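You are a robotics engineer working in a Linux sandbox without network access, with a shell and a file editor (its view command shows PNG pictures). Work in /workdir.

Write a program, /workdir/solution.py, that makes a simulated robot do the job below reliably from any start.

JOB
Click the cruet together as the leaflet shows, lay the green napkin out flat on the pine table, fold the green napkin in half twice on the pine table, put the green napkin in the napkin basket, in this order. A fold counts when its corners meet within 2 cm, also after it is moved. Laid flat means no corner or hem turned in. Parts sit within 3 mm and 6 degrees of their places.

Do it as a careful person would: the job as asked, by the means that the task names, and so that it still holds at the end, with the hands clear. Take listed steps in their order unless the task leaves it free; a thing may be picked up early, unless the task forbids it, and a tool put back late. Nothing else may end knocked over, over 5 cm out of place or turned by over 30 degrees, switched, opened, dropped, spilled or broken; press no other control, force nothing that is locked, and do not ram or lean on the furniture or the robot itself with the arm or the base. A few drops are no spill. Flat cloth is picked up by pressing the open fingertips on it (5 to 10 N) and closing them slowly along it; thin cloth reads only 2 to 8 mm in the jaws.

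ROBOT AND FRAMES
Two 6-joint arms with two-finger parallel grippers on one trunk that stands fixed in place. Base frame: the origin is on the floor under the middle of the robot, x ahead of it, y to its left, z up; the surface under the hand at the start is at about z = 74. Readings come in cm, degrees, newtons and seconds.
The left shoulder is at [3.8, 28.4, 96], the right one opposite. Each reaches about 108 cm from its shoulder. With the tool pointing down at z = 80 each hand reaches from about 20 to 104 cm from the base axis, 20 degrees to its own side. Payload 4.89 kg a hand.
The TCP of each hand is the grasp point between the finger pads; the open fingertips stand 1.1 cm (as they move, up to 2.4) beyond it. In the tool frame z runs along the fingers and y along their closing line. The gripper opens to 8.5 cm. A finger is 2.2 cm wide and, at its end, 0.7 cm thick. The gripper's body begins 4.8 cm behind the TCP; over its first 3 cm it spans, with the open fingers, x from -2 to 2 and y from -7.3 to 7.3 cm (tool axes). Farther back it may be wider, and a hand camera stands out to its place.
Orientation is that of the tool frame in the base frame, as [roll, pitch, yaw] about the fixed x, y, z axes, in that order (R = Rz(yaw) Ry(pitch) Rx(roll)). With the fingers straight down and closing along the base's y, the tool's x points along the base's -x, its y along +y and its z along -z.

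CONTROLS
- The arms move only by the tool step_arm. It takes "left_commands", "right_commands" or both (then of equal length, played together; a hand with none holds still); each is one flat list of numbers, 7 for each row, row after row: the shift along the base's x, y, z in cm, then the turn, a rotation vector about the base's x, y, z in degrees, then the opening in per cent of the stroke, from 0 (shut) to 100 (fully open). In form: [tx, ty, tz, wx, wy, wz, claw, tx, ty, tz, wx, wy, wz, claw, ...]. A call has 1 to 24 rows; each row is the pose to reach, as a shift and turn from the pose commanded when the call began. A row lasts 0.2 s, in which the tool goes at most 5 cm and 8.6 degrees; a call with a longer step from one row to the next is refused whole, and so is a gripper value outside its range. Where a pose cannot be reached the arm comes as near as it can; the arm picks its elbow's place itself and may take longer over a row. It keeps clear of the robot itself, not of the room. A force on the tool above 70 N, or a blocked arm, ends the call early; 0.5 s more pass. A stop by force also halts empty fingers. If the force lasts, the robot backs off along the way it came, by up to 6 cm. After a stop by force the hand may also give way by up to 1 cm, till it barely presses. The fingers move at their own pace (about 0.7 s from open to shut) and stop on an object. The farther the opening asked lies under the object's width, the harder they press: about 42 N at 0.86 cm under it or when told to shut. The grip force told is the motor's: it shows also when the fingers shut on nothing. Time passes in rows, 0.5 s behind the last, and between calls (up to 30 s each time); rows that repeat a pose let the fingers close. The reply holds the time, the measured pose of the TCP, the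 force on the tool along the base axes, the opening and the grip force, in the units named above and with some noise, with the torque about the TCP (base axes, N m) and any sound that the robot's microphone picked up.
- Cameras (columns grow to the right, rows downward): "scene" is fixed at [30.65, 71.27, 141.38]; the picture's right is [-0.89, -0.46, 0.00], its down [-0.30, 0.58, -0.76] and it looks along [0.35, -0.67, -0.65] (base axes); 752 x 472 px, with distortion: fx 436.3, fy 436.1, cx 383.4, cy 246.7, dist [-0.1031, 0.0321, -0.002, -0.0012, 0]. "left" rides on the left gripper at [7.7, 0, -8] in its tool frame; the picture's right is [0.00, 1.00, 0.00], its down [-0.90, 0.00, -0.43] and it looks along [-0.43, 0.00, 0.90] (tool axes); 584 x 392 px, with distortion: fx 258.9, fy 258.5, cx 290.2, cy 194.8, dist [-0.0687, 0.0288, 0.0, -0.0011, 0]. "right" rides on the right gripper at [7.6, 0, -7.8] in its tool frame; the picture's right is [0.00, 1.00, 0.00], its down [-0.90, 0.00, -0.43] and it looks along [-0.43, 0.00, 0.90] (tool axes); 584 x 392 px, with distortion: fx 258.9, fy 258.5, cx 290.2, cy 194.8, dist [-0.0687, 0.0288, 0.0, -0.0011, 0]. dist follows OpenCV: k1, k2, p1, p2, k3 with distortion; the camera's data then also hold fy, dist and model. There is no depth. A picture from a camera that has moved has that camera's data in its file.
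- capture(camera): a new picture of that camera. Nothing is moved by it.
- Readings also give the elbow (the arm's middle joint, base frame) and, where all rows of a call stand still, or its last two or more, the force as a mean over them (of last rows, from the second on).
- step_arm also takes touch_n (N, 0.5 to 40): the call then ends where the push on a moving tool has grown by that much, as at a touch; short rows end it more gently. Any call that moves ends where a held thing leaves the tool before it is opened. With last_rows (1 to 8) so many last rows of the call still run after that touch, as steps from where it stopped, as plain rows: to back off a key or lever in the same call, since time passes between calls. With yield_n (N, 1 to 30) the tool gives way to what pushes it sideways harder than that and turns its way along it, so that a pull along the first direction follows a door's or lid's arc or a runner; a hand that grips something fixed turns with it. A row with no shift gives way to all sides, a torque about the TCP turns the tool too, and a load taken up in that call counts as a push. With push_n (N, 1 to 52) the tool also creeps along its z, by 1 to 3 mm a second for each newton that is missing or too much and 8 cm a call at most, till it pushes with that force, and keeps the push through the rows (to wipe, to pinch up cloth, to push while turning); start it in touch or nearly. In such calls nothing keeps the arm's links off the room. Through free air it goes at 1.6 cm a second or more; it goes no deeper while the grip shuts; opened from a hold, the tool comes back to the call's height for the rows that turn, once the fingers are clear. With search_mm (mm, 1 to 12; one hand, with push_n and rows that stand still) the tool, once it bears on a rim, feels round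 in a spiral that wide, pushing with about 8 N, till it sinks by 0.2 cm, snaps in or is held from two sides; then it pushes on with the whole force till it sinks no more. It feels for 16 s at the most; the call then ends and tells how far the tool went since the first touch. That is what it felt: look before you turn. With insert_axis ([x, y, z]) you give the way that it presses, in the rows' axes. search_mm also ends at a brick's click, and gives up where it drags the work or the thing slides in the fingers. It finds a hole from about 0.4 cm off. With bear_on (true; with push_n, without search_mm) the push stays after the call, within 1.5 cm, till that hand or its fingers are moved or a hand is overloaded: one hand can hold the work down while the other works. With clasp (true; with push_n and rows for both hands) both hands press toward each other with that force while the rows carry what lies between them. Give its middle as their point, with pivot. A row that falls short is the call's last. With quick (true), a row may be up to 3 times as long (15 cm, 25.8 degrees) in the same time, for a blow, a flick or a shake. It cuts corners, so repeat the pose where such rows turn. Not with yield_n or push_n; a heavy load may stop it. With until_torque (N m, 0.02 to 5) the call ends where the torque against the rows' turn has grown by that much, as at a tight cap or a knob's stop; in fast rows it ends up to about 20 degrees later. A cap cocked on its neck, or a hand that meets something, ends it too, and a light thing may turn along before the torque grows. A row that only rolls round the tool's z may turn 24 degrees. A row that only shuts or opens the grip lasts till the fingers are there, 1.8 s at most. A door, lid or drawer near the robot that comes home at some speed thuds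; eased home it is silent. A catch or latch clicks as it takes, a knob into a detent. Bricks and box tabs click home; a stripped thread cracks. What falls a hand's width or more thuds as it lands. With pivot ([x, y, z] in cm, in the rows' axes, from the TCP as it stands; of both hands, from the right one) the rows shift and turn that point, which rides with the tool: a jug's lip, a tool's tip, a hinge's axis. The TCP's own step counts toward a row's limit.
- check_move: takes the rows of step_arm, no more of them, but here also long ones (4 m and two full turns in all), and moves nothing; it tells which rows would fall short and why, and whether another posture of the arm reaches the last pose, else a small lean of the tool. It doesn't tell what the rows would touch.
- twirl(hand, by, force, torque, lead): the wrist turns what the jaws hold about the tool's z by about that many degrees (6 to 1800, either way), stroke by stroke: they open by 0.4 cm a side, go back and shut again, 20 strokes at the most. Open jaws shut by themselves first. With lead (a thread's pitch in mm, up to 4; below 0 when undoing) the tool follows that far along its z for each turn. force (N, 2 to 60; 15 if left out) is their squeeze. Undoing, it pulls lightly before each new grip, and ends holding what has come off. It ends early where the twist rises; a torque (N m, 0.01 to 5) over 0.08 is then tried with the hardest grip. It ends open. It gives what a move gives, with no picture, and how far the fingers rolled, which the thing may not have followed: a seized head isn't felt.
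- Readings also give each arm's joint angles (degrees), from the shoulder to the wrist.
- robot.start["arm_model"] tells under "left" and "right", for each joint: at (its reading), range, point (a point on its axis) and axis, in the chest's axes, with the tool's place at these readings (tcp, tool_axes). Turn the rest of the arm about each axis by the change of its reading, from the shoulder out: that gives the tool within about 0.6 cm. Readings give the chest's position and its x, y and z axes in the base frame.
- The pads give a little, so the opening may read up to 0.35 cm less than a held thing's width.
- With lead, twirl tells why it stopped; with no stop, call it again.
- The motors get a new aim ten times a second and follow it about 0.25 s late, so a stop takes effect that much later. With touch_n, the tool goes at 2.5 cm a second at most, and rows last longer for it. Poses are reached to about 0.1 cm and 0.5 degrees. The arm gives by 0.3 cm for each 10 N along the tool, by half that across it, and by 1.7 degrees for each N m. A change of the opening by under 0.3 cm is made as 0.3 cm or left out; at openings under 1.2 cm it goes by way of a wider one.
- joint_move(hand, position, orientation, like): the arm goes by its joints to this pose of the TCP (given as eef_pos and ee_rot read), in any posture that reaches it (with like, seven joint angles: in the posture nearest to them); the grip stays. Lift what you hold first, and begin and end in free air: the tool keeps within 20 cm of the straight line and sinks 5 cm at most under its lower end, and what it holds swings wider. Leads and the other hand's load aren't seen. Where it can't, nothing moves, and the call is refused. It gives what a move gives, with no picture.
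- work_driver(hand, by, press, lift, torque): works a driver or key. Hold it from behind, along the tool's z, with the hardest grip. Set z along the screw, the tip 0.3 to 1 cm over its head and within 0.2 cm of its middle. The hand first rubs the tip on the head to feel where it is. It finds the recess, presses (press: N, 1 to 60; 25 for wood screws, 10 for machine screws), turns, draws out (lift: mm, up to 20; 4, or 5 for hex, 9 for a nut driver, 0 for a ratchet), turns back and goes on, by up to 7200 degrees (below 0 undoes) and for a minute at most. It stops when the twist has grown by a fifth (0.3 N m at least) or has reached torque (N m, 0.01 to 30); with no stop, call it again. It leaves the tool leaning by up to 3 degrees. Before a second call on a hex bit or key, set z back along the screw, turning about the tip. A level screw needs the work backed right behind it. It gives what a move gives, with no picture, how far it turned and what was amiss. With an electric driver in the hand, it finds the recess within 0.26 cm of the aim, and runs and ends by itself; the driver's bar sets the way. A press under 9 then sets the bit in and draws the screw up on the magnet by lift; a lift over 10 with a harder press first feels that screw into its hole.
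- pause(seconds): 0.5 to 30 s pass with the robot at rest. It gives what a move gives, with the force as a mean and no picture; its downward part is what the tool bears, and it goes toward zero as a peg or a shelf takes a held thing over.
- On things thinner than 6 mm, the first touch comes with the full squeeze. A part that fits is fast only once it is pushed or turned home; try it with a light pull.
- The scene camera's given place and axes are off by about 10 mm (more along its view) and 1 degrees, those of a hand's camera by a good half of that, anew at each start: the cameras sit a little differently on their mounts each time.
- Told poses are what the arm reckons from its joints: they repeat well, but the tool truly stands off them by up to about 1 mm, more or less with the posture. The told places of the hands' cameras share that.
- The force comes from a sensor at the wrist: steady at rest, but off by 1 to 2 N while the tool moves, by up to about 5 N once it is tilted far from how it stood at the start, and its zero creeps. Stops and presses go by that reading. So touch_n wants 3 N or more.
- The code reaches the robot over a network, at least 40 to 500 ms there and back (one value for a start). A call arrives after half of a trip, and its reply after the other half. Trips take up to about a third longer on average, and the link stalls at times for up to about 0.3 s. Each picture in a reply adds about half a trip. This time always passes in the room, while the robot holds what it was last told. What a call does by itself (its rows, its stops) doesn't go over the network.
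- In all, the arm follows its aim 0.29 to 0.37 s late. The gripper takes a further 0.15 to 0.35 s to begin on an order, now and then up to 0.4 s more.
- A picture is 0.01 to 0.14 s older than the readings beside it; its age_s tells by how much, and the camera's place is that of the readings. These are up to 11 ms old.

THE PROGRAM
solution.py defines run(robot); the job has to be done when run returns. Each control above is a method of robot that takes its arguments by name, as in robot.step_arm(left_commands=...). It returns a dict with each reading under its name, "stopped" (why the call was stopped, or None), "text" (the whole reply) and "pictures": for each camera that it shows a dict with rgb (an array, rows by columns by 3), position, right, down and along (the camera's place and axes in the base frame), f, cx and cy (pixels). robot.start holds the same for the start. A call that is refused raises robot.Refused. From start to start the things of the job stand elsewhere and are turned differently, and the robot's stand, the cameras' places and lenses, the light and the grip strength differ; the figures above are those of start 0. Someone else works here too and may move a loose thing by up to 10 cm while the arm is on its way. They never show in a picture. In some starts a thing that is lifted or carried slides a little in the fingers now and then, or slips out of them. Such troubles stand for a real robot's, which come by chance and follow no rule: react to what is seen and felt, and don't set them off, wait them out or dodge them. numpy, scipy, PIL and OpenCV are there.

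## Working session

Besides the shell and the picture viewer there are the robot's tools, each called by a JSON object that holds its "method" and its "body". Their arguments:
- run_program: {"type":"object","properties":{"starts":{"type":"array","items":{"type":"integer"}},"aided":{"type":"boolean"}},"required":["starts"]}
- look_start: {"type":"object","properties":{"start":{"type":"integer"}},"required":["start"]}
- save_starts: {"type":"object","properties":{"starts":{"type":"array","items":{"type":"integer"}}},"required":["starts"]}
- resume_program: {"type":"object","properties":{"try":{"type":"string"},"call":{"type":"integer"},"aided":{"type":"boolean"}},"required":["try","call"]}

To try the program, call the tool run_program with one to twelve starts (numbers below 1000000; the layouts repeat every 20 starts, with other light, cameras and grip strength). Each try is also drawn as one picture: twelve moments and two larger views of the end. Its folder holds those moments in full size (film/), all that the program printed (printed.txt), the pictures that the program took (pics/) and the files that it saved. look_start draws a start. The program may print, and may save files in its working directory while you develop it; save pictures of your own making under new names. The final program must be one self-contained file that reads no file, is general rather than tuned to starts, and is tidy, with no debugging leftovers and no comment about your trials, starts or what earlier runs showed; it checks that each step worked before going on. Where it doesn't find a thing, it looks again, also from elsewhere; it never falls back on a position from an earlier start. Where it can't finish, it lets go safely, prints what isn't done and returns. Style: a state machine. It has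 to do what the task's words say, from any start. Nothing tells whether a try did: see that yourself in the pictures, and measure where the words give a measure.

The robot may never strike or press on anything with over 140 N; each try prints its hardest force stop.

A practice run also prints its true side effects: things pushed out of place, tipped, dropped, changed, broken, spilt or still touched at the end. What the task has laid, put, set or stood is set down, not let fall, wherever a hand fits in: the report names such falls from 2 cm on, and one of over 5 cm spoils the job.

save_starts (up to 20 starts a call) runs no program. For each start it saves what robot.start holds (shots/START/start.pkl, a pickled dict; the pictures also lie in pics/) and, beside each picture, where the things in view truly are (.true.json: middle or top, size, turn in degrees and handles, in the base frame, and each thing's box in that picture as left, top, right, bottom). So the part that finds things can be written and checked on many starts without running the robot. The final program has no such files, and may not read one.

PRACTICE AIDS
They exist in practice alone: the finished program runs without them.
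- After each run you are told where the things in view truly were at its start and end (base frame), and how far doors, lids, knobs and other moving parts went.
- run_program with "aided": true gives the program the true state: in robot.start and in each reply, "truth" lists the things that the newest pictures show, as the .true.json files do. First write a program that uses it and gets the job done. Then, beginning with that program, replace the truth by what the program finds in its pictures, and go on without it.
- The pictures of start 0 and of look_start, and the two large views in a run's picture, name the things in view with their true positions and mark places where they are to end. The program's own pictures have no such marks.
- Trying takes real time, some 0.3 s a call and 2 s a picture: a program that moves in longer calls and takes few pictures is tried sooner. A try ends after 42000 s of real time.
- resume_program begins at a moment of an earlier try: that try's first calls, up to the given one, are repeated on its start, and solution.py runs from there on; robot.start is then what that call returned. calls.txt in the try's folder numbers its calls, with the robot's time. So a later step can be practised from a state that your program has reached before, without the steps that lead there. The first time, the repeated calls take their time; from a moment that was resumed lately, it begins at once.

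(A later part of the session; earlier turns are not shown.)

```bash
cd /workdir && wc -l src/* && cat src/70_napkin.py
```

```text
    59 src/00_head.py
   245 src/10_rig.py
   155 src/20_view.py
   206 src/30_scene.py
   238 src/40_cruet.py
   178 src/50_cloth_vision.py
   229 src/60_cloth.py
   325 src/70_napkin.py
   230 src/90_main.py
   121 src/dev_base.py
   110 src/old_60_cloth.txt
   212 src/old_70_napkin.txt
    35 src/x0.py
    28 src/x1.py
    79 src/x10.py
   113 src/x11.py
    15 src/x12.py
    27 src/x13.py
    26 src/x14.py
    16 src/x15.py
     5 src/x16.py
    58 src/x17.py
    12 src/x18.py
    14 src/x19.py
    33 src/x2.py
    21 src/x20.py
    21 src/x21.py
    21 src/x22.py
    19 src/x23.py
    23 src/x24.py
     5 src/x25.py
     5 src/x26.py
    14 src/x27.py
     6 src/x28.py
    29 src/x29.py
    60 src/x3.py
     5 src/x30.py
     9 src/x31.py
    23 src/x4.py
    25 src/x5.py
    25 src/x6.py
    59 src/x7.py
    20 src/x8.py
    44 src/x9.py
    25 src/xb.py
    13 src/xl.py
    18 src/xr.py
    51 src/xs.py
     1 src/xv.py
  3311 total


# ---------------------------------------------------------------- spreading and folding the napkin

OVERHANG = 1.7
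BASKET_FLOOR = TABLE + 0.5
FLAP = 3.2  # how far beyond the fingertips a held hem comes to lie


class Napkin:
    """Works on the napkin in the lane between the basket and the tray."""

    def __init__(self, rig, edge, basket, tray):
        self.rig, self.hands = rig, Hands(rig)
        self.edge, self.basket, self.tray = edge, basket, tray
        self.chance = np.random.default_rng(0)
        self.play, self.slipped, self.shunned = np.zeros(2), False, []
        NAP[:] = [self]  # DEV

    def lane(self, depth):
        """The middle of the lane, so far from the table's edge."""
        left = min(post[0][1] for post in self.basket.posts())
        right = max(post[0][1] for post in self.tray.posts())
        return np.array([self.edge + depth, max((left + right) / 2, left - 22)])

    def room(self, pose, opening):
        return clearance(pose.pos, yaw_of(pose.rot), opening, self.basket.posts() + self.tray.posts())

    def see(self, target=None, z=TABLE + 0.2, beyond=0.0):
        """Look at the napkin with both hands, from further places where a part of it is hidden."""
        rig, views = self.rig, []
        target = self.lane(23) if target is None else target
        for shift, spread, distance in ((7, 12, 46), (-2, 20, 46), (12, 9, 48)):
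            poses = {h: within_reach(h, camera_pose(at(target + [shift, spread * SIDE[h]], TABLE), distance, 0, 3))
                     ._replace(opening=WIDE) for h in HANDS}
            if rig.travel(poses):
                rig.separate()
                rig.travel(poses)
            views += [rig.look(h) for h in HANDS]
            patch = green_patch(views, Sheet(target, 50, 0.4), self.edge)
            if len(patch):
                self.outline = Outline(views, patch.mean(0), self.edge, z, beyond)
                if self.outline.whole:
                    self.basket, self.tray = (find_box(views, box, self.edge, box.centre, 12) or box
                                              for box in (self.basket, self.tray))
                    report(self)  # DEV
                    return self.outline
        raise Trouble('the napkin is not to be found')

    def see_folded(self):
        return self.see(self.track(15), TABLE + 0.4, 5.0)

    def in_lane(self):
        points = self.outline.points
        return self.basket.gap(points).min() > -0.5 and self.tray.gap(points).min() > -0.5

    # -- laying flat

    def hem_grips(self, flaws):
        """Pinches at both ends of the longest stretch of hem in view, at true corners if there are any and away
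        from the flaws, and whether the napkin is to be laid away from the robot (1) or toward it (-1)."""
        outline = self.outline
        count, step = len(outline.points), outline.STEP
        corner = outline.cornerness()
        ends = sorted({*np.flatnonzero(corner), *range(0, count, 6)})
        hem, bends = (np.cumsum(np.tile(values, 2)) for values in (outline.hemlike * step, corner))
        liking = self.chance.uniform(0, 2, count)
        for flaw in flaws:
            liking -= 8 * (np.linalg.norm(outline.points - flaw, axis=1) < 8)
        choices = []
        for i, j in product(ends, ends):
            last = i + (j - i) % count
            chord, arc = norm(outline.points[i] - outline.points[j]), (last - i) * step
            if chord > 17 and arc < 36:
                score = 0.5 * (hem[last] - hem[i]) + 0.5 * chord - 1.5 * max(arc - SIZE, 0) + liking[i] + liking[j]
                score -= max(arc - 24, 0) * (1 - min(corner[i], corner[j]))
                score += 8 * (corner[i] + corner[j]) - 12 * (bends[last - 14] - bends[i + 14])
                choices += [(score + 1.5 * sense, sense, i, j) for sense in (1, -1)]
        for score, sense, i, j in sorted(choices, reverse=True)[:600]:
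            # The cloth has to trail on the side of the pinches on which it lies, or its hem doubles back.
            pinches = self.hem_pinches([outline.grip_at(j, -1), outline.grip_at(i, 1)][::sense])
            if pinches and self.worth_trying(pinches):
                log('GRIPS', score, corner[i], corner[j], [(p.point - self.lane(0)).round(1).tolist() + [round(p.yaw)] for p in pinches.values()])  # DEV
                return pinches, sense
        return None

    def hem_pinches(self, grips):
        """The pinches for the left and right hand's grips (place and way along the hem), or None if they don't fit."""
        line = grips[0][0] - grips[1][0]
        turn = wrap(bearing(line) - 90)
        twists = [wrap(bearing(-SIDE[h] * way) - bearing(line)) for h, (_, way) in zip(HANDS, grips)]
        if abs(turn) > 105 or norm(line) < 13.4 or max(np.abs(twists)) > 70:
            return None
        pinches = {h: Pinch(np.maximum(point, [self.edge + 1.4 + 2 * abs(way[0]), -np.inf]), turn + twist,
                            still=way * np.clip((norm(line) - 14.5) / 4, 0, 1))
                   for h, (point, way), twist in zip(HANDS, grips, twists)}
        poses = pinch_poses(pinches, TABLE).values()
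        fits = all(self.room(pose, pose.opening) > 0.3 and -pose.rot[2, 2] > np.cos(np.radians(25)) for pose in poses)
        return pinches if fits and hand_gap(*poses) > 0.3 else None

    def worth_trying(self, pinches):
        """Whether the arms get there, and no such pinches have been tried since the napkin last moved."""
        points = np.array([p.point for p in pinches.values()])
        if any(np.abs(points - tried).max() < 3 for tried in self.shunned):
            return False
        self.shunned.append(points)
        return not self.rig.arms_clash(approach_poses(pinches), pinch_poses(pinches, TABLE))

    def stations(self, *places):
        """Stations for the held line across the lane, given by their distance from the table's edge and their height."""
        return [(self.lane(depth), height, 90) for depth, height in places]

    def lay_out(self, pinches, sense):
        """Hang the napkin from its hem and draw it over the table's edge or along the table, which smooths it."""
        hands = self.hands
        if not (hands.come_over(pinches) and hands.take(pinches)):
            return
        self.shunned = []
        if sense > 0:
            hang, draw = ((-3, 33), (-3, 15)), ((22, 15), (29, 4), (35, 1))
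        else:
            hang, draw = ((41, 33), (42, 30)), ((40, 25), (27, 11), (14, 3), (3.5, 1))
        rise = [(hands.centre, 4, hands.angle), ((hands.centre + self.lane(18)) / 2, 24, hands.angle), (self.lane(18), 33, 90)]
        if (hands.lead(rise, speed=18) and hands.stretch(SIZE - 3)
                and hands.lead(self.stations(*hang), speed=16, hold=2) and hands.lead(self.stations(*draw), speed=12)):
            report(self, 'held')  # DEV
            hands.unpinch()
        else:
            self.trail()

    def trail(self):
        """Lay down in the lane whatever the hands still hold."""
        rig, hands = self.rig, self.hands
        held, self.slipped, self.shunned = hands.holding(), True, []
        log('TRAIL', held)  # DEV
        free = [h for h in hands.hands if h not in held]
        if free:
            rig.move({h: [Pose(rig.pos(h) + [0, 5 * SIDE[h], 5], None, 3.0)] for h in free})
            rig.park(*free)
        if held:
            hands.find_line()
            angle = 90 if hands.half else hands.angle
            hands.lead([(hands.centre, max(hands.height, 30), hands.angle), (self.lane(11), 32, angle)], speed=18)
            if hands.holding():
                hands.lead([(self.lane(12), 24, angle), (self.lane(30), 3, angle), (self.lane(35), 1, angle)], speed=14)
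            hands.let_go(held, 3.0)

    def shake_out(self, corner):
        """Lift the napkin by its top layer near a corner so that its folds fall open, and lay it in the lane."""
        outline = self.outline
        places = outline.sheet.xy[::6, ::6][outline.depth[::6, ::6] > min(3, 0.7 * outline.depth.max())]
        places = places[(np.abs(self.basket.gap(places)) > 5) & (np.abs(self.tray.gap(places)) > 3.5)
                        & (places[:, 0] > self.edge + 2)]
        if not len(places):
            raise Trouble('the napkin lies where no hand can pinch it')
        point = places[cKDTree(places).query(outline.corners()[corner])[1]]
        floor = TABLE + 0.5 * (self.basket.gap(point) < 0 or self.tray.gap(point) < 0)
        pinches = {'left' if point[1] > 0 else 'right': Pinch(point, 0.0)}
        if self.hands.come_over(pinches, floor + 5) and self.hands.take(pinches, 6, floor):
            self.trail()

    # -- folding

    def centred(self, pinches, line):
        """The pinches, each set on the napkin's middle line by its own hand's camera; None if the napkin has gone from there."""
        way, along, better = across(line), np.arange(-20, 20, 0.05), {}
        for h, p in pinches.items():
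            outline = Outline([self.rig.look(h)], p.point, self.edge)
            starts = p.point - SIDE[h] * np.arange(0.5, 3.6, 0.25)[:, None] * line
            covered = outline.sheet.read(outline.mask, starts[:, None] + along[:, None] * way) > 0.5
            near, far = np.median(along[covered.argmax(1)]), np.median(along[::-1][covered[:, ::-1].argmax(1)])
            log('SIGHT', h, near, far, far - near, (near + far) / 2, p.point + (near + far) / 2 * way - self.lane(0))  # DEV
            if not FLAT - 2.5 < far - near < FLAT + 0.9 or abs(near + far) > 6:
                return None
            better[h] = p._replace(point=p.point + (near + far) / 2 * way)
        return better

    def track(self, depth):
        """Where in the lane both hands can work at the table's edge: as nearly straight ahead as the basket allows."""
        return np.array([self.edge + depth, min(self.lane(0)[1] + 11.5, -1.0)])

    def fold_once(self):
        """Lift the napkin by its middle line and lay the hanging halves down together, the crease to the left."""
        hands, corners = self.hands, self.outline.fit()
        middles = sorted((self.outline.nearest((corners[k] + corners[k - 1]) / 2) for k in range(4)), key=lambda p: -p[1])
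        ends = middles[0], middles[-1]
        line = unit(ends[0] - ends[1])
        pinches = {h: Pinch(end - 1.5 * SIDE[h] * line, bearing(line) - 180, 5.2) for h, end in zip(HANDS, ends)}
        pinches = hands.come_over(pinches, TABLE + 9) and self.centred(pinches, line)
        if not (pinches and hands.take(pinches, aim_anew=lambda missed: self.centred(missed, line))):
            return
        report(self, 'gathered')  # DEV

        # Drawing the crease low over the table evens out the two layers; then one end goes out over the edge.
        stations = [(self.track(FLAT / 2 + inside) + aside * LEFT, height, 180) for inside, aside, height in
                    ((1, -18, 17), (1, -18, 14), (1, -4, 1.8), (1, -1, 0.5), (1, 1.5, 0.5), (-OVERHANG, 5, 0.6))]
        if not (hands.lead([(hands.centre, 17, hands.angle), stations[0]], speed=12, hold=2)
                and hands.lead(stations[1:3], -15 * LEFT, speed=10) and hands.lead(stations[3:], -15 * LEFT, speed=5)):
            return self.trail()
        self.slipped = False
        report(self, 'laid')  # DEV
        hands.let_go(HANDS, onward=1.5 * LEFT)
        report(self, 'released')  # DEV

    def end_pinches(self, right, left, shift=0.0):
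        """Pinches that close along the lane, just inside the corners of one end of the folded napkin."""
        return {h: Pinch(corner + 1.4 * unit(other - corner) + shift * AHEAD, -90.0 * SIDE[h], 0.0)
                for h, corner, other in zip(HANDS, (left, right), (right, left))}

    def overhang(self):
        """How far the folded napkin stands out over the table's edge where the left and the right hand take it."""
        right, _, _, left = self.outline.fit()
        x, y = self.outline.points.T
        near = x < min(right[0], left[0]) + 6
        return self.edge - np.array([np.median(x[near][np.argsort(np.abs(y[near] - place))[:9]])
                                     for place in (left[1] - 2.2, right[1] + 2.2)])

    def press_crease(self, far, floor):
        """Pressing the second crease flat evens out the two halves. It lies at the napkin's far or near side."""
        corners = self.outline.fit()
        right, left = corners[[1, 2] if far else [0, 3]]
        self.hands.press(self.end_pinches(right, left, -0.8 if far else 0.8), floor)

    def push_to_edge(self):
        """Push the twice folded napkin out over the table's edge; what a push falls short is added to the next."""
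        _, right, left, _ = self.outline.fit()
        steps = OVERHANG + 0.3 - self.overhang() + self.play
        self.hands.push(self.end_pinches(right, left, 2.2), {h: -step * AHEAD for h, step in zip(HANDS, steps)})
        self.see_folded()
        self.play += np.clip(OVERHANG + 0.3 - self.overhang(), -0.6, 0.6)

    def take_end(self, thickness):
        right, _, _, left = self.outline.fit()
        pinches = self.end_pinches(np.array([self.edge, right[1]]), np.array([self.edge, left[1]]))
        return self.hands.take_overhang(pinches, self.overhang().max(), thickness)

    def on_track(self, *places):
        return [(self.track(depth), height, 90) for depth, height in places]

    def lying_end(self):
        """The middle of the strip's end that lies on the table while the other one is held up."""
        points = Outline([self.rig.look(h) for h in HANDS], self.track(8), self.edge, TABLE + 0.3, 3.0).points
        end = points[points[:, 0] < points[:, 0].min() + 5]
        middle = (end[:, 1].min() + end[:, 1].max()) / 2
        return np.array([np.median(end[np.abs(end[:, 1] - middle) < 5, 0]), middle - 0.3])

    def fold_again(self):
        if self.take_end(0.4):
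            report(self, 'gathered')  # DEV
            self.hands.lead(self.on_track((3, 8)), speed=18)
            self.double_over()

    def double_over(self):
        """Hang the strip from its held end, draw it back on to the table and swing that end over on to the other one."""
        hands, drawn, radius = self.hands, FLAT - 3.8, FLAT / 2 - 2.9
        rise = [(drawn + 0.5 - radius, 0.8) + radius * heading(angle) for angle in (30, 60, 90)]
        if not (hands.lead(self.on_track((8, 24), (3, 31), (-3, 31), (-3, 16)), speed=18, hold=1)
                and hands.lead(self.on_track((15, 14), (drawn - 4, 5), (drawn, 3), *rise), speed=12, hold=1)):
            return self.trail()
        report(self, 'top')  # DEV

        # Where the strip lies askew, it is held askew: the hands have to turn twice as far.
        end = self.lying_end()
        way = unit(self.track(drawn) - end)
        log('END', end - self.lane(0), bearing(way))  # DEV
        fall = [(end + (FLAT / 2 - (FLAT / 2 - FLAP) * np.sin(np.radians(angle))) * way,
                 max(0.8 + radius * np.cos(np.radians(angle)), 1.6), 90 + bearing(way) * (1 + angle / 90))
                for angle in (15, 40, 65, 90)]
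        if not hands.lead(fall, -TILT * across(heading(fall[-1][2])), speed=8):
            return self.trail()
        report(self, 'laid')  # DEV
        hands.set_hem_down(-way, 1.4, TABLE)
        self.play = np.array([2.0, 1.4])

    def lies_at_edge(self):
        """Whether a part of the napkin has stayed on the table below the raised hands."""
        sheet = Sheet(self.track(4), 3.0, 0.2)
        tone = mean_tone([self.rig.look(h) for h in HANDS], sheet.points(TABLE + 0.3))
        log('LEFT BEHIND', is_green(tone).mean())  # DEV
        return is_green(tone).mean() > 0.15

    def stow(self):
        """Take the folded napkin by its hems and draw it over the rim into the basket. Returns whether it was laid there."""
        hands = self.hands
        if not self.take_end(0.8):
            return False
        report(self, 'gathered')  # DEV
        if not hands.lead(self.on_track((2, 6), (7, 11), (12.5, 13)), speed=12, hold=1):
            return self.trail()
        report(self, 'top')  # DEV
        if self.lies_at_edge():
            return self.double_over()
        if not hands.lead(self.on_track((12, 20)) + self.basket_stations((-7, 22)), speed=14, hold=1):
            return self.trail()
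        report(self, 'over')  # DEV
        views = [self.rig.look(h) for h in HANDS]
        self.basket = find_box(views, self.basket, self.edge, self.basket.centre, 12) or self.basket
        onward = heading(wrap(self.basket.yaw, 90))
        if not (hands.lead(self.basket_stations((-13, 20), (-13, 14.5)), speed=14, hold=1)
                and hands.lead(self.basket_stations((-9, 10), (-4, 6.5), (1, 4.5), (4, 2.1)), -15 * onward, speed=8)):
            return self.trail()
        report(self, 'laid')  # DEV
        hands.set_hem_down(onward, 2.0, BASKET_FLOOR)
        return True

    def lies_in_basket(self):
        outline = self.see(self.basket.centre + [4, -4], BASKET_FLOOR + 0.5)
        return self.basket.gap(outline.points).max() < 0

    def basket_stations(self, *places):
        """Stations for the held line across the basket, given by their distance beyond its middle and their height."""
        yaw = wrap(self.basket.yaw, 90)
        return [(self.basket.centre + depth * heading(yaw), height, yaw + 90) for depth, height in places]


def report(n, tag=None):  # DEV
    if tag and TRUTH: n.rig.note(n.rig.robot.capture(camera='scene')); log('   pic', n.rig.robot._n, 'scene')  # DEV
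    if tag in VAR.get('shots', ()): [n.rig.look(h) for h in HANDS]  # DEV
    t = TRUTH.get('green napkin')  # DEV
    if t:  # DEV
        c = np.array(t['own_corners']); d = sorted(round(norm(p - q), 1) for p, q in combinations(c, 2))  # DEV
        log('NAP', tag or 'seen', (c - at(NAP[0].lane(0), TABLE)).round(1), 'top', round(t.get('top_z', 0) - 74, 1), 'open', t.get('lies_open'), 'd', d, 'lane', NAP[0].lane(0))  # DEV
    return True  # DEV
NAP = []  # DEV
VAR = dict(shots=())  # DEV
```

```bash
cd /workdir && cat src/60_cloth.py
```

```text
# ---------------------------------------------------------------- hands on cloth

# still: the way from the point to the finger that stays where it is while the other one closes, or zero.
Pinch = namedtuple('Pinch', 'point yaw span still', defaults=(4.6, np.zeros(2)))
AHEAD = np.array([1.0, 0.0])
LEFT = np.array([0.0, 1.0])
TILT = 35  # of the fingers at the table's edge


def tips_offset(rot, opening):
    """From the TCP to the middle of the fingertips, at the height of their lowest edge."""
    return tip(opening) * rot[:, 2] - 1.1 * abs(rot[2, 0]) * UP


def reaching(hand, point, yaw, lean=(0.0, 0.0), opening=None, level=False):
    """The pose with the fingertips at a point, leaning away from the shoulder as far as the arm needs.
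    With level, it leans for that only so that both fingertips stay equally high."""
    outward = unit(point[:2] - [6.0, 42.0 * SIDE[hand]])
    if level:
        outward = heading(yaw) * np.sign(heading(yaw) @ outward)
    for extra in range(0, 41, 2):
        rot = down(yaw, lean=lean + extra * outward)
        pose = Pose(point - tips_offset(rot, opening or 0.0), rot, opening)
        if reach_margin(hand, pose.pos, rot) > 1.5:
            break
    return pose


def lean_apart(hand, line, yaw):
    """Hands that are close together lean apart, and to their own sides where one stands behind the other."""
    needed = 12.8 + 0.8 * abs(across(heading(yaw)) @ unit(line))
    behind = np.clip((abs(unit(line)[0]) - 0.8) / 0.15, 0, 1) * np.clip((27 - norm(line)) / 4, 0, 1)
    return -SIDE[hand] * (np.array([0, 12 * behind]) + 4.5 * max(needed - norm(line), 0) * unit(line))


def pinch_poses(pinches, height, span=None, shift=0.0, tilt=0.0):
    """The poses with the fingertips at that height; tilt is a lean along the closing line."""
    line = sum(SIDE[h] * p.point for h, p in pinches.items()) * (len(pinches) == 2)
    leans = {h: heading(p.yaw) * (heading(p.yaw) @ lean_apart(h, line, p.yaw)) + tilt for h, p in pinches.items()}
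    return {h: reaching(h, at(p.point + shift, height), p.yaw, leans[h], p.span if span is None else span, level=True)
            for h, p in pinches.items()}


def approach_poses(pinches):
    middle = np.mean([p.point for p in pinches.values()], 0)
    apart = {h: p._replace(point=p.point + 7 * unit(p.point - middle)) for h, p in pinches.items()}
    return {h: within_reach(h, pose) for h, pose in pinch_poses(apart, TABLE + 12).items()}


def through(*stages):
    """Paths for the hands from stages that give a pose for each."""
    return {h: [stage[h] for stage in stages] for h in stages[0]}


class Hands:
    """Pinches cloth with one hand or both, and carries it by the line between them."""

    def __init__(self, rig):
        self.rig = rig
        self.pinches = {}

    def holding(self, least=0.025):
        return [h for h in HANDS if least < self.rig.width(h) < 1.9 and self.rig.grip(h) > 3.5]

    def tips(self, hand):
        pos, rot, opening = self.rig.aim[hand]
        return pos + tips_offset(rot, opening)

    def come_over(self, pinches, height=TABLE + 5):
        """Bring the fingertips over their points, the hands closing in from both sides. Returns whether they got there."""
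        rig = self.rig
        rig.park(*(h for h in HANDS if h not in pinches))
        return not (rig.travel(approach_poses(pinches), above=TABLE + 14, hold=0)
                    or rig.move(through(pinch_poses(pinches, height)), speed=14, hold=1))

    def take(self, pinches, force=7, floor=TABLE, aim_anew=None):
        """Press the open fingertips on the cloth and close them along it. Returns whether all hands hold it.
        A hand that has missed tries again with a wider span, where aim_anew tells it to."""
        rig, self.pinches, todo = self.rig, dict(pinches), list(pinches)
        for _ in range(3):
            poses = pinch_poses(self.pinches, floor + 0.8)
            rig.move({h: [poses[h]] for h in todo}, speed=2.5, touch_n=8)
            if max(self.tips(h)[2] for h in todo) > floor + 2.6:
                break
            rig.move({h: [Pose()] for h in todo}, hold=2, push_n=force)
            rig.move({h: [Pose(rig.aim[h].pos + at(p.still * (p.span - 0.55) / 2, 0), None, 0.55)]
                      for h, p in self.pinches.items() if h in todo}, jaw_speed=3.0, push_n=force)
            log('STAGE1', {h: (rig.width(h), rig.grip(h)) for h in todo})  # DEV
            self.clamp(todo, 0.8)
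            todo = [h for h in todo if h not in self.holding(0.11)]
            if not todo:
                self.find_line()
                return True
            wider = {h: p._replace(point=p.point + 0.55 * p.still, span=min(p.span + 1.1, 7.5))
                     for h, p in self.pinches.items() if h in todo}
            raised = pinch_poses({**self.pinches, **wider}, floor + (9 if aim_anew else 3))
            rig.move({h: [Pose(opening=p.span), raised[h]] for h, p in wider.items()}, speed=6, hold=2)
            wider = aim_anew(wider) if aim_anew else wider
            if not wider:
                break
            self.pinches.update(wider)
        self.let_go(list(pinches))
        return False

    def clamp(self, hands, lift):
        """Shut the nearly closed fingers and ease off the table. Where the grip stays weak, close anew:
        only a first touch on something thin comes with the full squeeze."""
        rig = self.rig
        rig.move({h: [Pose(opening=0.0)] for h in hands})
        rig.move({h: [Pose(rig.pos(h) + lift * UP)] for h in hands}, speed=5, hold=2)
        weak = [h for h in hands if rig.width(h) > 0.1 and rig.grip(h) < 7]
        for opening in (1.4, 0.55, 0.0) if weak else ():
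            rig.shift(weak, 0.05 * UP, opening, hold=3)
        log('PINCH', {h: rig.width(h) for h in hands}, [rig.grip(h) for h in hands], 'REGRIP' * len(weak))  # DEV

    def take_overhang(self, pinches, overhang, thickness):
        """Take all layers by their faces where they stand out over the table's edge: the lower finger comes
        up under them and the upper one closes on it. Returns whether both hands hold cloth."""
        def stage(ahead, height, span=WIDE):
            middle = np.array([ahead, TABLE + height]) + span / 2 * heading(TILT)
            return pinch_poses(pinches, middle[1], span, middle[0] * AHEAD, TILT * AHEAD)

        rig, level, under = self.rig, 0.2 + thickness / 2, min(-0.3, 1.7 - overhang)
        if (rig.travel(stage(-4.8, 5), above=TABLE + 14, hold=0)
                or rig.move(through(stage(-4.8, -2.8), stage(under, -2.8)), speed=9)):
            rig.move(through(stage(-4.8, 5)), speed=9)
            return False
        report(self, 'under')  # DEV
        rig.move(through(stage(under, -1.6), stage(-0.4, level)), speed=4)
        report(self, 'raised')  # DEV
        rig.move(through(stage(-0.4, level, 0.55)), jaw_speed=5.0, hold=2)
        self.clamp(HANDS, 0.5)
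        if len(self.holding(0.05)) < 2:
            self.let_go(HANDS, 3.0, -2 * AHEAD)
            return False
        self.find_line()
        return True

    def set_hem_down(self, onward, flap, floor):
        """Let go of a held hem and stroke the flap that stands up from it down with the closed fingertips."""
        rig = self.rig
        pinches = {h: Pinch(self.centre + SIDE[h] * self.half * heading(self.angle), self.angle + self.turns[h], 0.0) for h in HANDS}

        def stages(*places):
            return through(*(pinch_poses(pinches, floor + height, shift=ahead * onward) for ahead, height in places))

        self.let_go(HANDS, 2.0, onward)
        report(self, 'released')  # DEV
        rig.move(stages((flap - 1.2, 5), (flap - 1.2, 2.8), (flap - 0.3, 1.2)), speed=9)
        rig.move(stages((flap - 0.3, 0.5)), speed=2.5, hold=2)
        rig.move(stages((flap - 0.3, 7)), speed=12)

    def press(self, pinches, floor):
        """Press four layers flat with the closed fingertips."""
        if self.come_over(pinches, floor + 3):
            self.rig.move(through(pinch_poses(pinches, floor + 0.45)), speed=2.5, hold=2, touch_n=12)
            report(self, 'pressing')  # DEV
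            self.rise(HANDS)

    def push(self, pinches, steps):
        """Set the closed fingertips on the table and slide each along it by its step."""
        ends = {h: p._replace(point=p.point + steps[h]) for h, p in pinches.items()}
        if self.come_over(pinches, TABLE + 1.2):
            self.rig.move(through(*(pinch_poses(places, TABLE - 0.05) for places in (pinches, ends))), speed=3, hold=1)
            report(self, 'pushed')  # DEV
            self.rise(HANDS, -0.5 * unit(steps['left']))

    def find_line(self):
        self.hands = self.holding()
        ends = np.array([self.tips(h) for h in self.hands])
        line = (ends[0] - ends[-1])[:2]
        self.centre, self.height, self.half = ends.mean(0)[:2], ends[0, 2] - TABLE, norm(line) / 2
        self.angle = wrap(bearing(line) - 90) + 90 if self.half else yaw_of(self.rig.aim[self.hands[0]].rot)
        self.turns = {h: wrap(yaw_of(self.rig.aim[h].rot) - self.angle + 90) - 90 for h in self.hands}

    def lead(self, stations, lean=(0.0, 0.0), **options):
        """Move the held line through stations: its middle, its height over the table and its bearing.
        Returns whether it got there with the cloth still in all hands."""
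        paths = {h: [] for h in self.hands}
        for centre, height, angle in stations:
            count = 1 + int(abs(angle - self.angle) / 15)
            for share in np.arange(1, count + 1) / count:
                middle, level, turn = (old + share * (np.asarray(new) - old) for old, new in
                                       ((self.centre, centre), (self.height, height), (self.angle, angle)))
                arm = self.half * heading(turn)
                for h in self.hands:
                    paths[h].append(reaching(h, at(middle + SIDE[h] * arm, TABLE + level), turn + self.turns[h],
                                             lean + lean_apart(h, 2 * arm, turn + self.turns[h])))
            self.centre, self.height, self.angle = np.asarray(centre, float), height, angle
        reason = self.rig.move(paths, **options)
        return self.holding() == self.hands and (not reason or 'touch_n' in options)

    def stretch(self, length):
        """Turn the fingers to close along the held line, and draw it just taut."""
        rig, here = self.rig, [(self.centre, self.height, self.angle)]
        self.turns = dict.fromkeys(HANDS, -90.0)
        if not self.lead(here, hold=2):
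            return False
        self.half = max(length / 2, self.half)
        held = self.lead(here, speed=1.5, touch_n=2.5)
        pull = (rig.force('right') - rig.force('left'))[:2] @ heading(self.angle) / 2
        self.half = norm(self.tips('left') - self.tips('right')) / 2 - 0.1 - 0.05 * max(pull, 0)
        log('STRETCH', 2 * self.half, pull)  # DEV
        return held

    def unpinch(self):
        """Set the fingertips down, open them outward along the line and sweep what was pinched up flat."""
        rig = self.rig
        outward = {h: at(SIDE[h] * heading(self.angle), 0) for h in HANDS}
        rig.move({h: [Pose(rig.aim[h].pos + (TABLE + 0.45 - self.tips(h)[2]) * UP)] for h in HANDS}, speed=6)
        rig.move({h: [Pose()] for h in HANDS}, hold=2, push_n=6)
        spans = {h: min(self.pinches[h].span + 1.0, 7.0) for h in HANDS}
        rig.move({h: [Pose(rig.aim[h].pos + outward[h] * span / 2, None, span)] for h, span in spans.items()},
                 jaw_speed=3.0, hold=1, push_n=6)
        rig.move({h: [reaching(h, at(self.tips(h), TABLE + 0.5), yaw_of(rig.aim[h].rot), opening=span, level=True)]
                  for h, span in spans.items()}, speed=5)
        rig.move({h: [Pose(rig.aim[h].pos + (span + 0.5) * outward[h])] for h, span in spans.items()}, speed=2.5, touch_n=14)
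        self.rise(HANDS)

    def let_go(self, hands, opening=2.0, onward=(0.0, 0.0)):
        self.rig.move({h: [Pose(opening=max(opening, self.rig.aim[h].opening))] for h in hands}, hold=2)
        self.rise(hands, onward)

    def rise(self, hands, onward=(0.0, 0.0)):
        rig = self.rig
        rig.move({h: [Pose(rig.pos(h) + at(onward, 1.0)), within_reach(h, rig.aim[h]._replace(pos=rig.pos(h) + at(onward, 8)))]
                  for h in hands}, speed=10)
```

```bash
cd /workdir && cat src/90_main.py src/50_cloth_vision.py
```

```text
# ---------------------------------------------------------------- the job

class Job:
    """The state machine: each state does one step, checks it and returns the next state."""

    def __init__(self, robot):
        self.rig = Rig(robot)
        self.done, self.handlings, self.snapped = 0, 0, False
        self.areas, self.flaws = [], None
        self.tries = Counter()

    def attempt(self, what, limit):
        self.tries[what] += 1
        if self.tries[what] > limit:
            raise Trouble(f'{what} failed {limit} times')

    def survey(self):
        self.attempt('finding the things', 4)
        rig, turn = self.rig, self.tries['finding the things'] - 1
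        ahead, spread = ((60, 26), (54, 20), (66, 32), (50, 34))[turn]
        rig.travel({h: within_reach(h, camera_pose([ahead, spread * SIDE[h] - 12, TABLE], 46, 0, 25.5 - 5 * turn))
                    ._replace(opening=WIDE) for h in HANDS})
        self.views = {}
        for hand in HANDS:
            rig.wood[hand] = np.zeros(3)
            view = rig.look(hand)
            rig.wood[hand] = wood_tone(view)
            view.tone -= np.float32(rig.wood[hand])
            self.views[hand] = [view]
        views, sheet = [views[0] for views in self.views.values()], Sheet((65, -10), 60, 0.4)
        edge = find_table_edge(views)
        self.patch = [] if edge is None else green_patch(views, sheet, edge + 1)
        return self.calibrate if len(self.patch) * sheet.step ** 2 > 40 else self.survey

    def calibrate(self):
        rig, target = self.rig, at(self.patch.mean(0), TABLE + 1)
        for hand, other in (HANDS, HANDS[::-1]):
            if rig.mount[hand].any():
                self.views[hand][0].remount(rig.mount[hand])
                continue
            rig.park(other)
            for yaw, pitch, distance, aside in ((0, 25, 30, 16), (60, 25, 28, -10), (60, -5, 28, 0),
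                                                (0, 25, 28, -16), (-60, 25, 28, 10), (-60, -5, 28, 0)):
                self.views[hand].append(rig.view(hand, target + aside * down(yaw)[:, 1], distance, yaw, pitch))
            mount = find_mount(self.views[hand])
            if mount is None:
                return self.survey
            rig.mount[hand] = mount
        __import__('pickle').dump((rig.mount, rig.wood), open('cal.pkl', 'wb'))  # DEV
        return self.find_things

    def find_things(self):
        views = [views[0] for views in self.views.values()]
        self.edge = find_table_edge(views)
        if self.edge is None:
            return self.survey
        middle = (self.edge + 25, -10)
        self.basket, tray = (find_box(views, box, self.edge, middle, 55) for box in (BASKET, TRAY))
        stand = find_disc(views, self.edge, middle, 55)
        if self.basket is None or tray is None or stand is None:
            return self.survey
        self.rig.park('left')
        self.cruet = Cruet(self.rig, self.edge, tray, stand)
        self.cruet.see_parts()
        return self.make_room

    def make_room(self):
        """The stand is set up beside the tray, so that the napkin can be spread without touching it."""
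        if self.cruet.stand_is_aside():
            if SKIP: return self.begin_napkin  # DEV
            return self.fetch_part
        self.attempt('moving the stand', 6)
        self.cruet.carry_stand(self.patch)
        return self.make_room

    def fetch_part(self):
        cruet = self.cruet
        self.part = part = PARTS[len(cruet.seated)]
        self.attempt(f'seating the {part.name}', 6)
        if part not in cruet.places:
            cruet.see_parts(wide=self.tries[f'seating the {part.name}'] > 2)
        if part not in cruet.places:
            return self.check_part
        if cruet.pick(part):
            self.handlings = 0
            return self.seat_part
        del cruet.places[part]
        return self.fetch_part

    def seat_part(self):
        cruet, part = self.cruet, self.part
        if not cruet.bring(part):
            cruet.let_go(part)
            return self.fetch_part
        self.handlings += 1
        deep, self.snapped = cruet.seat(part)
        if not (deep or self.snapped) and cruet.holds() and self.handlings < 2:
            cruet.draw_back(part)
            return self.seat_part
        place = self.rig.pos(cruet.HAND)[:2]
        cruet.let_go(part)
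        if part.snaps and not self.snapped:
            self.snapped = cruet.press(part, place)
        return self.check_part

    def check_part(self):
        cruet, part = self.cruet, self.part
        if not cruet.sits(part):
            return self.fetch_part
        if part.snaps and not self.snapped:
            self.attempt(f'pressing the {part.name} home', 2)
            self.snapped = cruet.press(part, cruet.sockets[part.socket])
            return self.check_part
        cruet.seated.append(part)
        self.snapped = False
        if len(cruet.seated) < len(PARTS):
            return self.fetch_part
        return self.begin_napkin

    def begin_napkin(self):
        self.done = 1
        self.napkin = Napkin(self.rig, self.edge, self.basket, self.cruet.tray)
        self.napkin.see()
        return self.check_flat

    def check_flat(self):
        napkin = self.napkin
        self.flaws = napkin.outline.flaws() if napkin.in_lane() else None
        flat = self.flaws is not None and not self.flaws
        self.done = 2 if flat else 1
        return self.fold_once if flat else self.lay_out

    def lay_out(self):
        self.attempt('laying the napkin flat', 36)
        napkin = self.napkin
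        self.areas.append(napkin.outline.area / SIZE ** 2)
        stuck = len(self.areas) > 3 and max(self.areas[-3:]) < min(0.65, max(self.areas[:-3]) + 0.03)
        grips = napkin.hem_grips(self.flaws or ()) if napkin.in_lane() and not stuck else None
        if grips is None:
            return self.shake_out
        napkin.lay_out(*grips)
        napkin.see()
        return self.check_flat

    def shake_out(self):
        self.attempt('shaking the napkin out', 12)
        self.napkin.shake_out(0 if self.done > 2 else self.tries['shaking the napkin out'] % 4)
        self.done, self.areas = 1, []
        self.napkin.see()
        return self.check_flat

    def fold_once(self):
        self.attempt('folding the napkin', 8)
        self.napkin.fold_once()
        outline = self.napkin.see_folded()
        if outline.area > 0.6 * SIZE ** 2:
            self.napkin.see()
            return self.check_flat
        self.done, self.handlings = 3, 0
        return self.check_overhang

    def check_overhang(self):
        """All layers of the folded napkin can be taken only where they stand out over the table's edge."""
        napkin = self.napkin
        overhang = napkin.overhang()
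        log('OVERHANG', overhang)  # DEV
        self.handlings += 1
        folded = napkin.outline.is_folded(FLAT if self.done == 3 else FLAT / 2)
        if napkin.slipped or not folded or overhang.max() > 3.5 or self.handlings > 8:
            return self.shake_out
        if self.done == 3:
            return self.fold_again if overhang.min() > 1.0 else self.shake_out
        return self.stow if overhang.min() > 1.6 else self.push_to_edge

    def push_to_edge(self):
        self.attempt('pushing the napkin to the edge', 16)
        self.napkin.push_to_edge()
        return self.check_overhang

    def fold_again(self):
        self.attempt('folding the napkin again', 8)
        self.napkin.fold_again()
        if self.napkin.see_folded().area > 0.33 * SIZE ** 2:
            return self.check_overhang
        self.done = 4
        return self.press_crease

    def press_crease(self):
        self.napkin.press_crease(True, TABLE)
        self.napkin.see_folded()
        return self.check_overhang

    def stow(self):
        self.attempt('putting the napkin in the basket', 6)
        napkin = self.napkin
        if not napkin.stow():
            napkin.see_folded()
            return self.check_overhang
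        if napkin.lies_in_basket():
            napkin.press_crease(False, BASKET_FLOOR)
        return self.check_basket

    def check_basket(self):
        if not (self.napkin.lies_in_basket() and self.napkin.outline.is_folded(FLAT / 2, BASKET_FLOOR)):
            return self.shake_out
        self.done = 5
        return None


STEPS = ('click the cruet together', 'lay the napkin flat', 'fold it once', 'fold it again', 'put it in the basket')


SKIP, CAP = 0, 1400  # DEV
def run(robot):
    job = Job(robot)
    state = job.survey
    try:
        while state:
            log('STATE', state.__name__, job.rig.reply['time'], robot._n)  # DEV
            if job.rig.reply['time'] > CAP and job.done < 2: break  # DEV
            state = state()
    except Exception as trouble:
        log(__import__('traceback').format_exc())  # DEV
        print('Stopped:', trouble)
        job.rig.set_down()
    job.rig.park(*HANDS)
    left = STEPS[job.done:]
    print('Not done: ' + '; '.join(left) if left else 'All done.')


# ---------------------------------------------------------------- seeing the napkin

SIZE = 30.0
FLAT = 29.3  # the napkin's side as it lies


def is_green(tone, sigma=1.0):
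    return blur(tone[..., 1] - np.maximum(tone[..., 0], tone[..., 2] - 0.48), sigma) > 0.31


def disc(radius):
    return cv2.getStructuringElement(cv2.MORPH_ELLIPSE, (2 * int(round(radius)) + 1,) * 2)


def morph(mask, operation, radius):
    return cv2.morphologyEx(mask.astype(np.uint8), operation, disc(radius)) > 0


def largest(mask):
    labels, count = ndimage.label(mask)
    return labels == 1 + np.argmax(np.bincount(labels.ravel())[1:]) if count else mask > 0


def green_patch(views, sheet, edge):
    """The places on the table that the napkin roughly covers."""
    green = is_green(mean_tone(views, sheet.points(TABLE + 0.5)), 0.6)
    return sheet.xy[largest(morph(green & in_reach(sheet.xy, edge, 48), cv2.MORPH_CLOSE, 1.5 / sheet.step))]


def local_mean(image, weights, sigma, spare=1e-9):
    small = lambda layer: cv2.resize(np.float32(layer), None, fx=0.25, fy=0.25, interpolation=cv2.INTER_AREA)
    mean = blur(small(image * weights), sigma / 4) / (blur(small(weights), sigma / 4) + spare)
    return cv2.resize(mean, image.shape[::-1])


class Outline:
    """The napkin's outline on a level, as points at even steps, anticlockwise.
    It is followed over the table's edge for as far as `beyond`."""

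    STEP = 0.25

    def __init__(self, views, centre, edge, z=TABLE + 0.2, beyond=0.0):
        self.views = views
        self.sheet = sheet = Sheet(centre, 30, 0.125)
        cells = 1 / sheet.step
        samples = [view.sample(sheet.points(z)) for view in views]
        checks = [morph(seen & is_green(tone), cv2.MORPH_CLOSE, 1.5 * cells) for tone, seen in samples]
        green = largest(np.any(checks, axis=0) & in_reach(sheet.xy, edge, 48))
        on_table = sheet.xy[..., 0] > edge
        near = ndimage.binary_fill_holes(morph(green, cv2.MORPH_DILATE, 1.3 * cells)) & on_table
        core = morph(near, cv2.MORPH_ERODE, 2.3 * cells)
        near |= ~on_table & (sheet.xy[..., 0] > edge - beyond) & near[np.argmax(on_table[:, 0]) + int(cells)]
        cloth, known, weave = near.copy(), ~near, 0j * near
        for (tone, seen), checked in zip(samples, checks):
            if not (seen & core).any():
                continue
            # Glare pales the wood as much as the white checks are, so a place is judged against the table round it.
            cool = blur(tone[..., 1:].mean(-1) - tone[..., 0], 1.0)
            wood, woven = local_mean(cool, seen & on_table & ~near, cells, 0.002), local_mean(cool, seen & core, 2 * cells)
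            pale = cool - wood > np.maximum(0.38 * (woven - wood), 0.27 * woven)
            pale &= morph(checked | ~seen, cv2.MORPH_DILATE, 1.3 * cells)
            lit = blur(tone[..., 1], 1.0) > local_mean(tone[..., 1], seen & core, 1.5 * cells) - 0.7
            cloth &= ~seen | ((pale | checked) & (on_table | lit))
            known |= seen
            bend = blur(tone[..., 0], 0.5 * cells)
            for _ in range(2):
                bend = np.gradient(bend, axis=0) + 1j * np.gradient(bend, axis=1)
            weave += morph(seen, cv2.MORPH_ERODE, cells) * bend ** 2 / (np.abs(bend) + 1e-6)
        cloth = morph(morph(cloth & known, cv2.MORPH_OPEN, 0.15 * cells), cv2.MORPH_CLOSE, 0.9 * cells)
        self.mask = ndimage.binary_fill_holes(largest(cloth))
        self.area = self.mask.sum() * sheet.step ** 2
        self.whole = self.area > 40 and not (morph(self.mask, cv2.MORPH_DILATE, 2) & ~known).any()
        if self.area > 40:
            self._trace(weave * morph(self.mask, cv2.MORPH_ERODE, 0.8 * cells))

    def _trace(self, weave):
        sheet = self.sheet
        self.depth = ndimage.distance_transform_edt(self.mask) * sheet.step
        rim = cv2.findContours(self.mask.astype(np.uint8), cv2.RETR_EXTERNAL, cv2.CHAIN_APPROX_NONE)[0][0]
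        rim = ndimage.gaussian_filter1d(sheet.place(rim[:, 0, ::-1]) @ [1, 1j], 1.5, mode='wrap')
        way = np.r_[0, np.cumsum(np.abs(np.roll(rim, -1) - rim))]
        rim = np.interp(np.arange(0, way[-1], self.STEP), way, np.r_[rim, rim[0]])
        self.points = np.column_stack([rim.real, rim.imag])

        def ahead(length):
            return np.roll(rim, -int(length / self.STEP))

        self.turn = np.angle((ahead(2.5) - ahead(0.5)) / (ahead(-0.5) - ahead(-2.5)), deg=True)
        tangent = np.exp(1j * np.angle(ahead(1.25) - ahead(-1.25)))
        inside = rim + 1.5j * tangent
        parts = [sheet.read(blur(part, 1.1 / sheet.step), np.column_stack([inside.real, inside.imag]))
                 for part in (weave.real, weave.imag, np.abs(weave))]
        self.hemlike = np.clip(((parts[0] + 1j * parts[1]) / tangent ** 4).real / (0.7 * parts[2] + 1e-6), -1, 1)

    def fit(self):
        """The corners of a rectangle laid on the outline, anticlockwise from the near right one."""
        rim = self.points @ [1, 1j]
        chords = np.roll(rim, -16) - rim
        axis = np.exp(0.25j * np.angle((chords ** 4).sum()))
        local, along = rim / axis, chords / axis
        sides = [np.median((local / out).real[(along / out).imag > 0.7 * np.abs(along)]) for out in (1, 1j, -1, -1j)]
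        middle = (sides[0] - sides[2] + 1j * (sides[1] - sides[3])) / 2
        self.extent = np.array([sides[0] + sides[2], sides[1] + sides[3]])
        length, width = self.extent
        corners = axis * (middle + np.array([-1 - 1j, 1 - 1j, 1 + 1j, -1 + 1j]).view(float).reshape(4, 2) @ [length / 2, 0.5j * width])
        return np.column_stack([corners.real, corners.imag])

    def corners(self):
        """The points that stand out farthest toward the rectangle's corners."""
        ideal = self.fit()
        outward = [unit(ideal[k] - ideal[k - 1]) + unit(ideal[k] - ideal[k - 3]) for k in range(4)]
        return self.points[np.argmax(self.points @ np.transpose(outward), axis=0)]

    def nearest(self, point):
        return self.points[np.argmin(np.linalg.norm(self.points - point, axis=1))]

    def cornerness(self):
        """At the outline's sharp bends, how much they look like the napkin's own corners; elsewhere 0."""
        legs = ndimage.uniform_filter1d(self.hemlike, 10, mode='wrap')
        woven = np.minimum(np.roll(legs, 10), np.roll(legs, -10)).clip(0, 1)
        turn = ndimage.gaussian_filter1d(self.turn, 2, mode='wrap')
        peaks = turn == ndimage.maximum_filter1d(turn, 17, mode='wrap')
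        return peaks * ((turn - 35) / 40).clip(0, 1) * (0.3 + 0.7 * woven)

    def grip_at(self, index, sense):
        """Where to pinch next to a point of the outline, and the way from there along the hem."""
        start, first, last = (self.points[(index + sense * steps) % len(self.points)] for steps in (0, 4, 24))
        way = unit(last - first)
        inward = sense * across(way)
        for along, inside in sorted(product((3.3, 3.9, 4.5, 5.1), (1.2, 1.7, 2.2, 2.8)), key=sum):
            point = start + along * way + ((first - start) @ inward + inside) * inward
            if self.sheet.read(self.depth, np.array([point - 2.3 * way, point + 2.3 * way])).min() > 0.6:
                break
        return point, way

    def agreement(self, point, radius, z):
        """How alike two pictures show the cloth round a point, if it lies at that height."""
        sheet = Sheet(point, radius, 0.1)
        (first, seen), (second, also_seen) = (view.sample(sheet.points(z)) for view in self.views[-2:])
        patch = seen & also_seen & (np.linalg.norm(sheet.xy - point, axis=-1) < radius)
        return np.corrcoef(blur(first[..., 0], 2)[patch], blur(second[..., 0], 2)[patch])[0, 1] if patch.sum() > 100 else 1.0

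    def level(self):
        """The height at which the cloth lies in the middle of the outline."""
        return max(TABLE + np.arange(-0.3, 3.6, 0.1), key=lambda z: self.agreement(self.fit().mean(0), 4.5, z))

    def faults(self):
        """For each corner of the fitted rectangle: by how much it is blunt, and how far the side before it strays."""
        ideal, blunt, astray = self.fit(), [], []
        for k in range(4):
            side = ideal[k - 1] - ideal[k]
            along, inward = ((self.points - ideal[k]) @ np.array([unit(side), unit(ideal[k - 3] - ideal[k])]).T).T
            legs = [np.median(np.r_[b[(np.abs(a - 5) < 2) & (np.abs(b) < 3)], 0]) for a, b in ((along, inward), (inward, along))]
            blunt.append(((along + inward).min() - sum(legs)) / np.sqrt(2))
            astray.append(np.abs(inward[(along > 2) & (along < norm(side) - 2) & (inward < 6)]).max(initial=0))
        return np.array(blunt), np.array(astray)

    def flaws(self):
        """For a napkin that is nearly flat, the places where a corner or hem is turned in or curled up; otherwise None."""
        points = self.corners()
        sides = np.linalg.norm(points - np.roll(points, 1, axis=0), axis=1)
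        log('FLAT?', round(self.area / 900, 3), self.extent, 'sides', sides)  # DEV
        if self.area < 0.927 * SIZE ** 2 or self.extent.min() < SIZE - 1.7 or sides.min() < SIZE - 7:
            return None
        (blunt, astray), level = self.faults(), self.level()
        lying = np.array([self.agreement(point + 1.3 * unit(points.mean(0) - point), 1.3, level + 0.05) for point in points])
        log('LYING', lying, level, 'blunt', blunt, 'astray', astray)  # DEV
        middles = (points + np.roll(points, 1, axis=0)) / 2
        return [*points[(blunt > 0.95) | (lying < 0.8)], *middles[(astray > 0.85) | (sides < SIZE - 2.9)]]

    def is_folded(self, length, floor=TABLE):
        """Whether it lies low on that floor as a neat rectangle of that length and half the napkin's width."""
        (blunt, astray), level = self.faults(), self.level() - floor
        misfit = self.extent - [length, FLAT / 2]
        log('FOLDED?', self.extent, 'blunt', blunt, 'astray', astray, 'level', level)  # DEV
        return np.abs(misfit).max() < 0.8 and blunt.max() < 0.95 and astray.max() < 0.65 and level < 0.95
```

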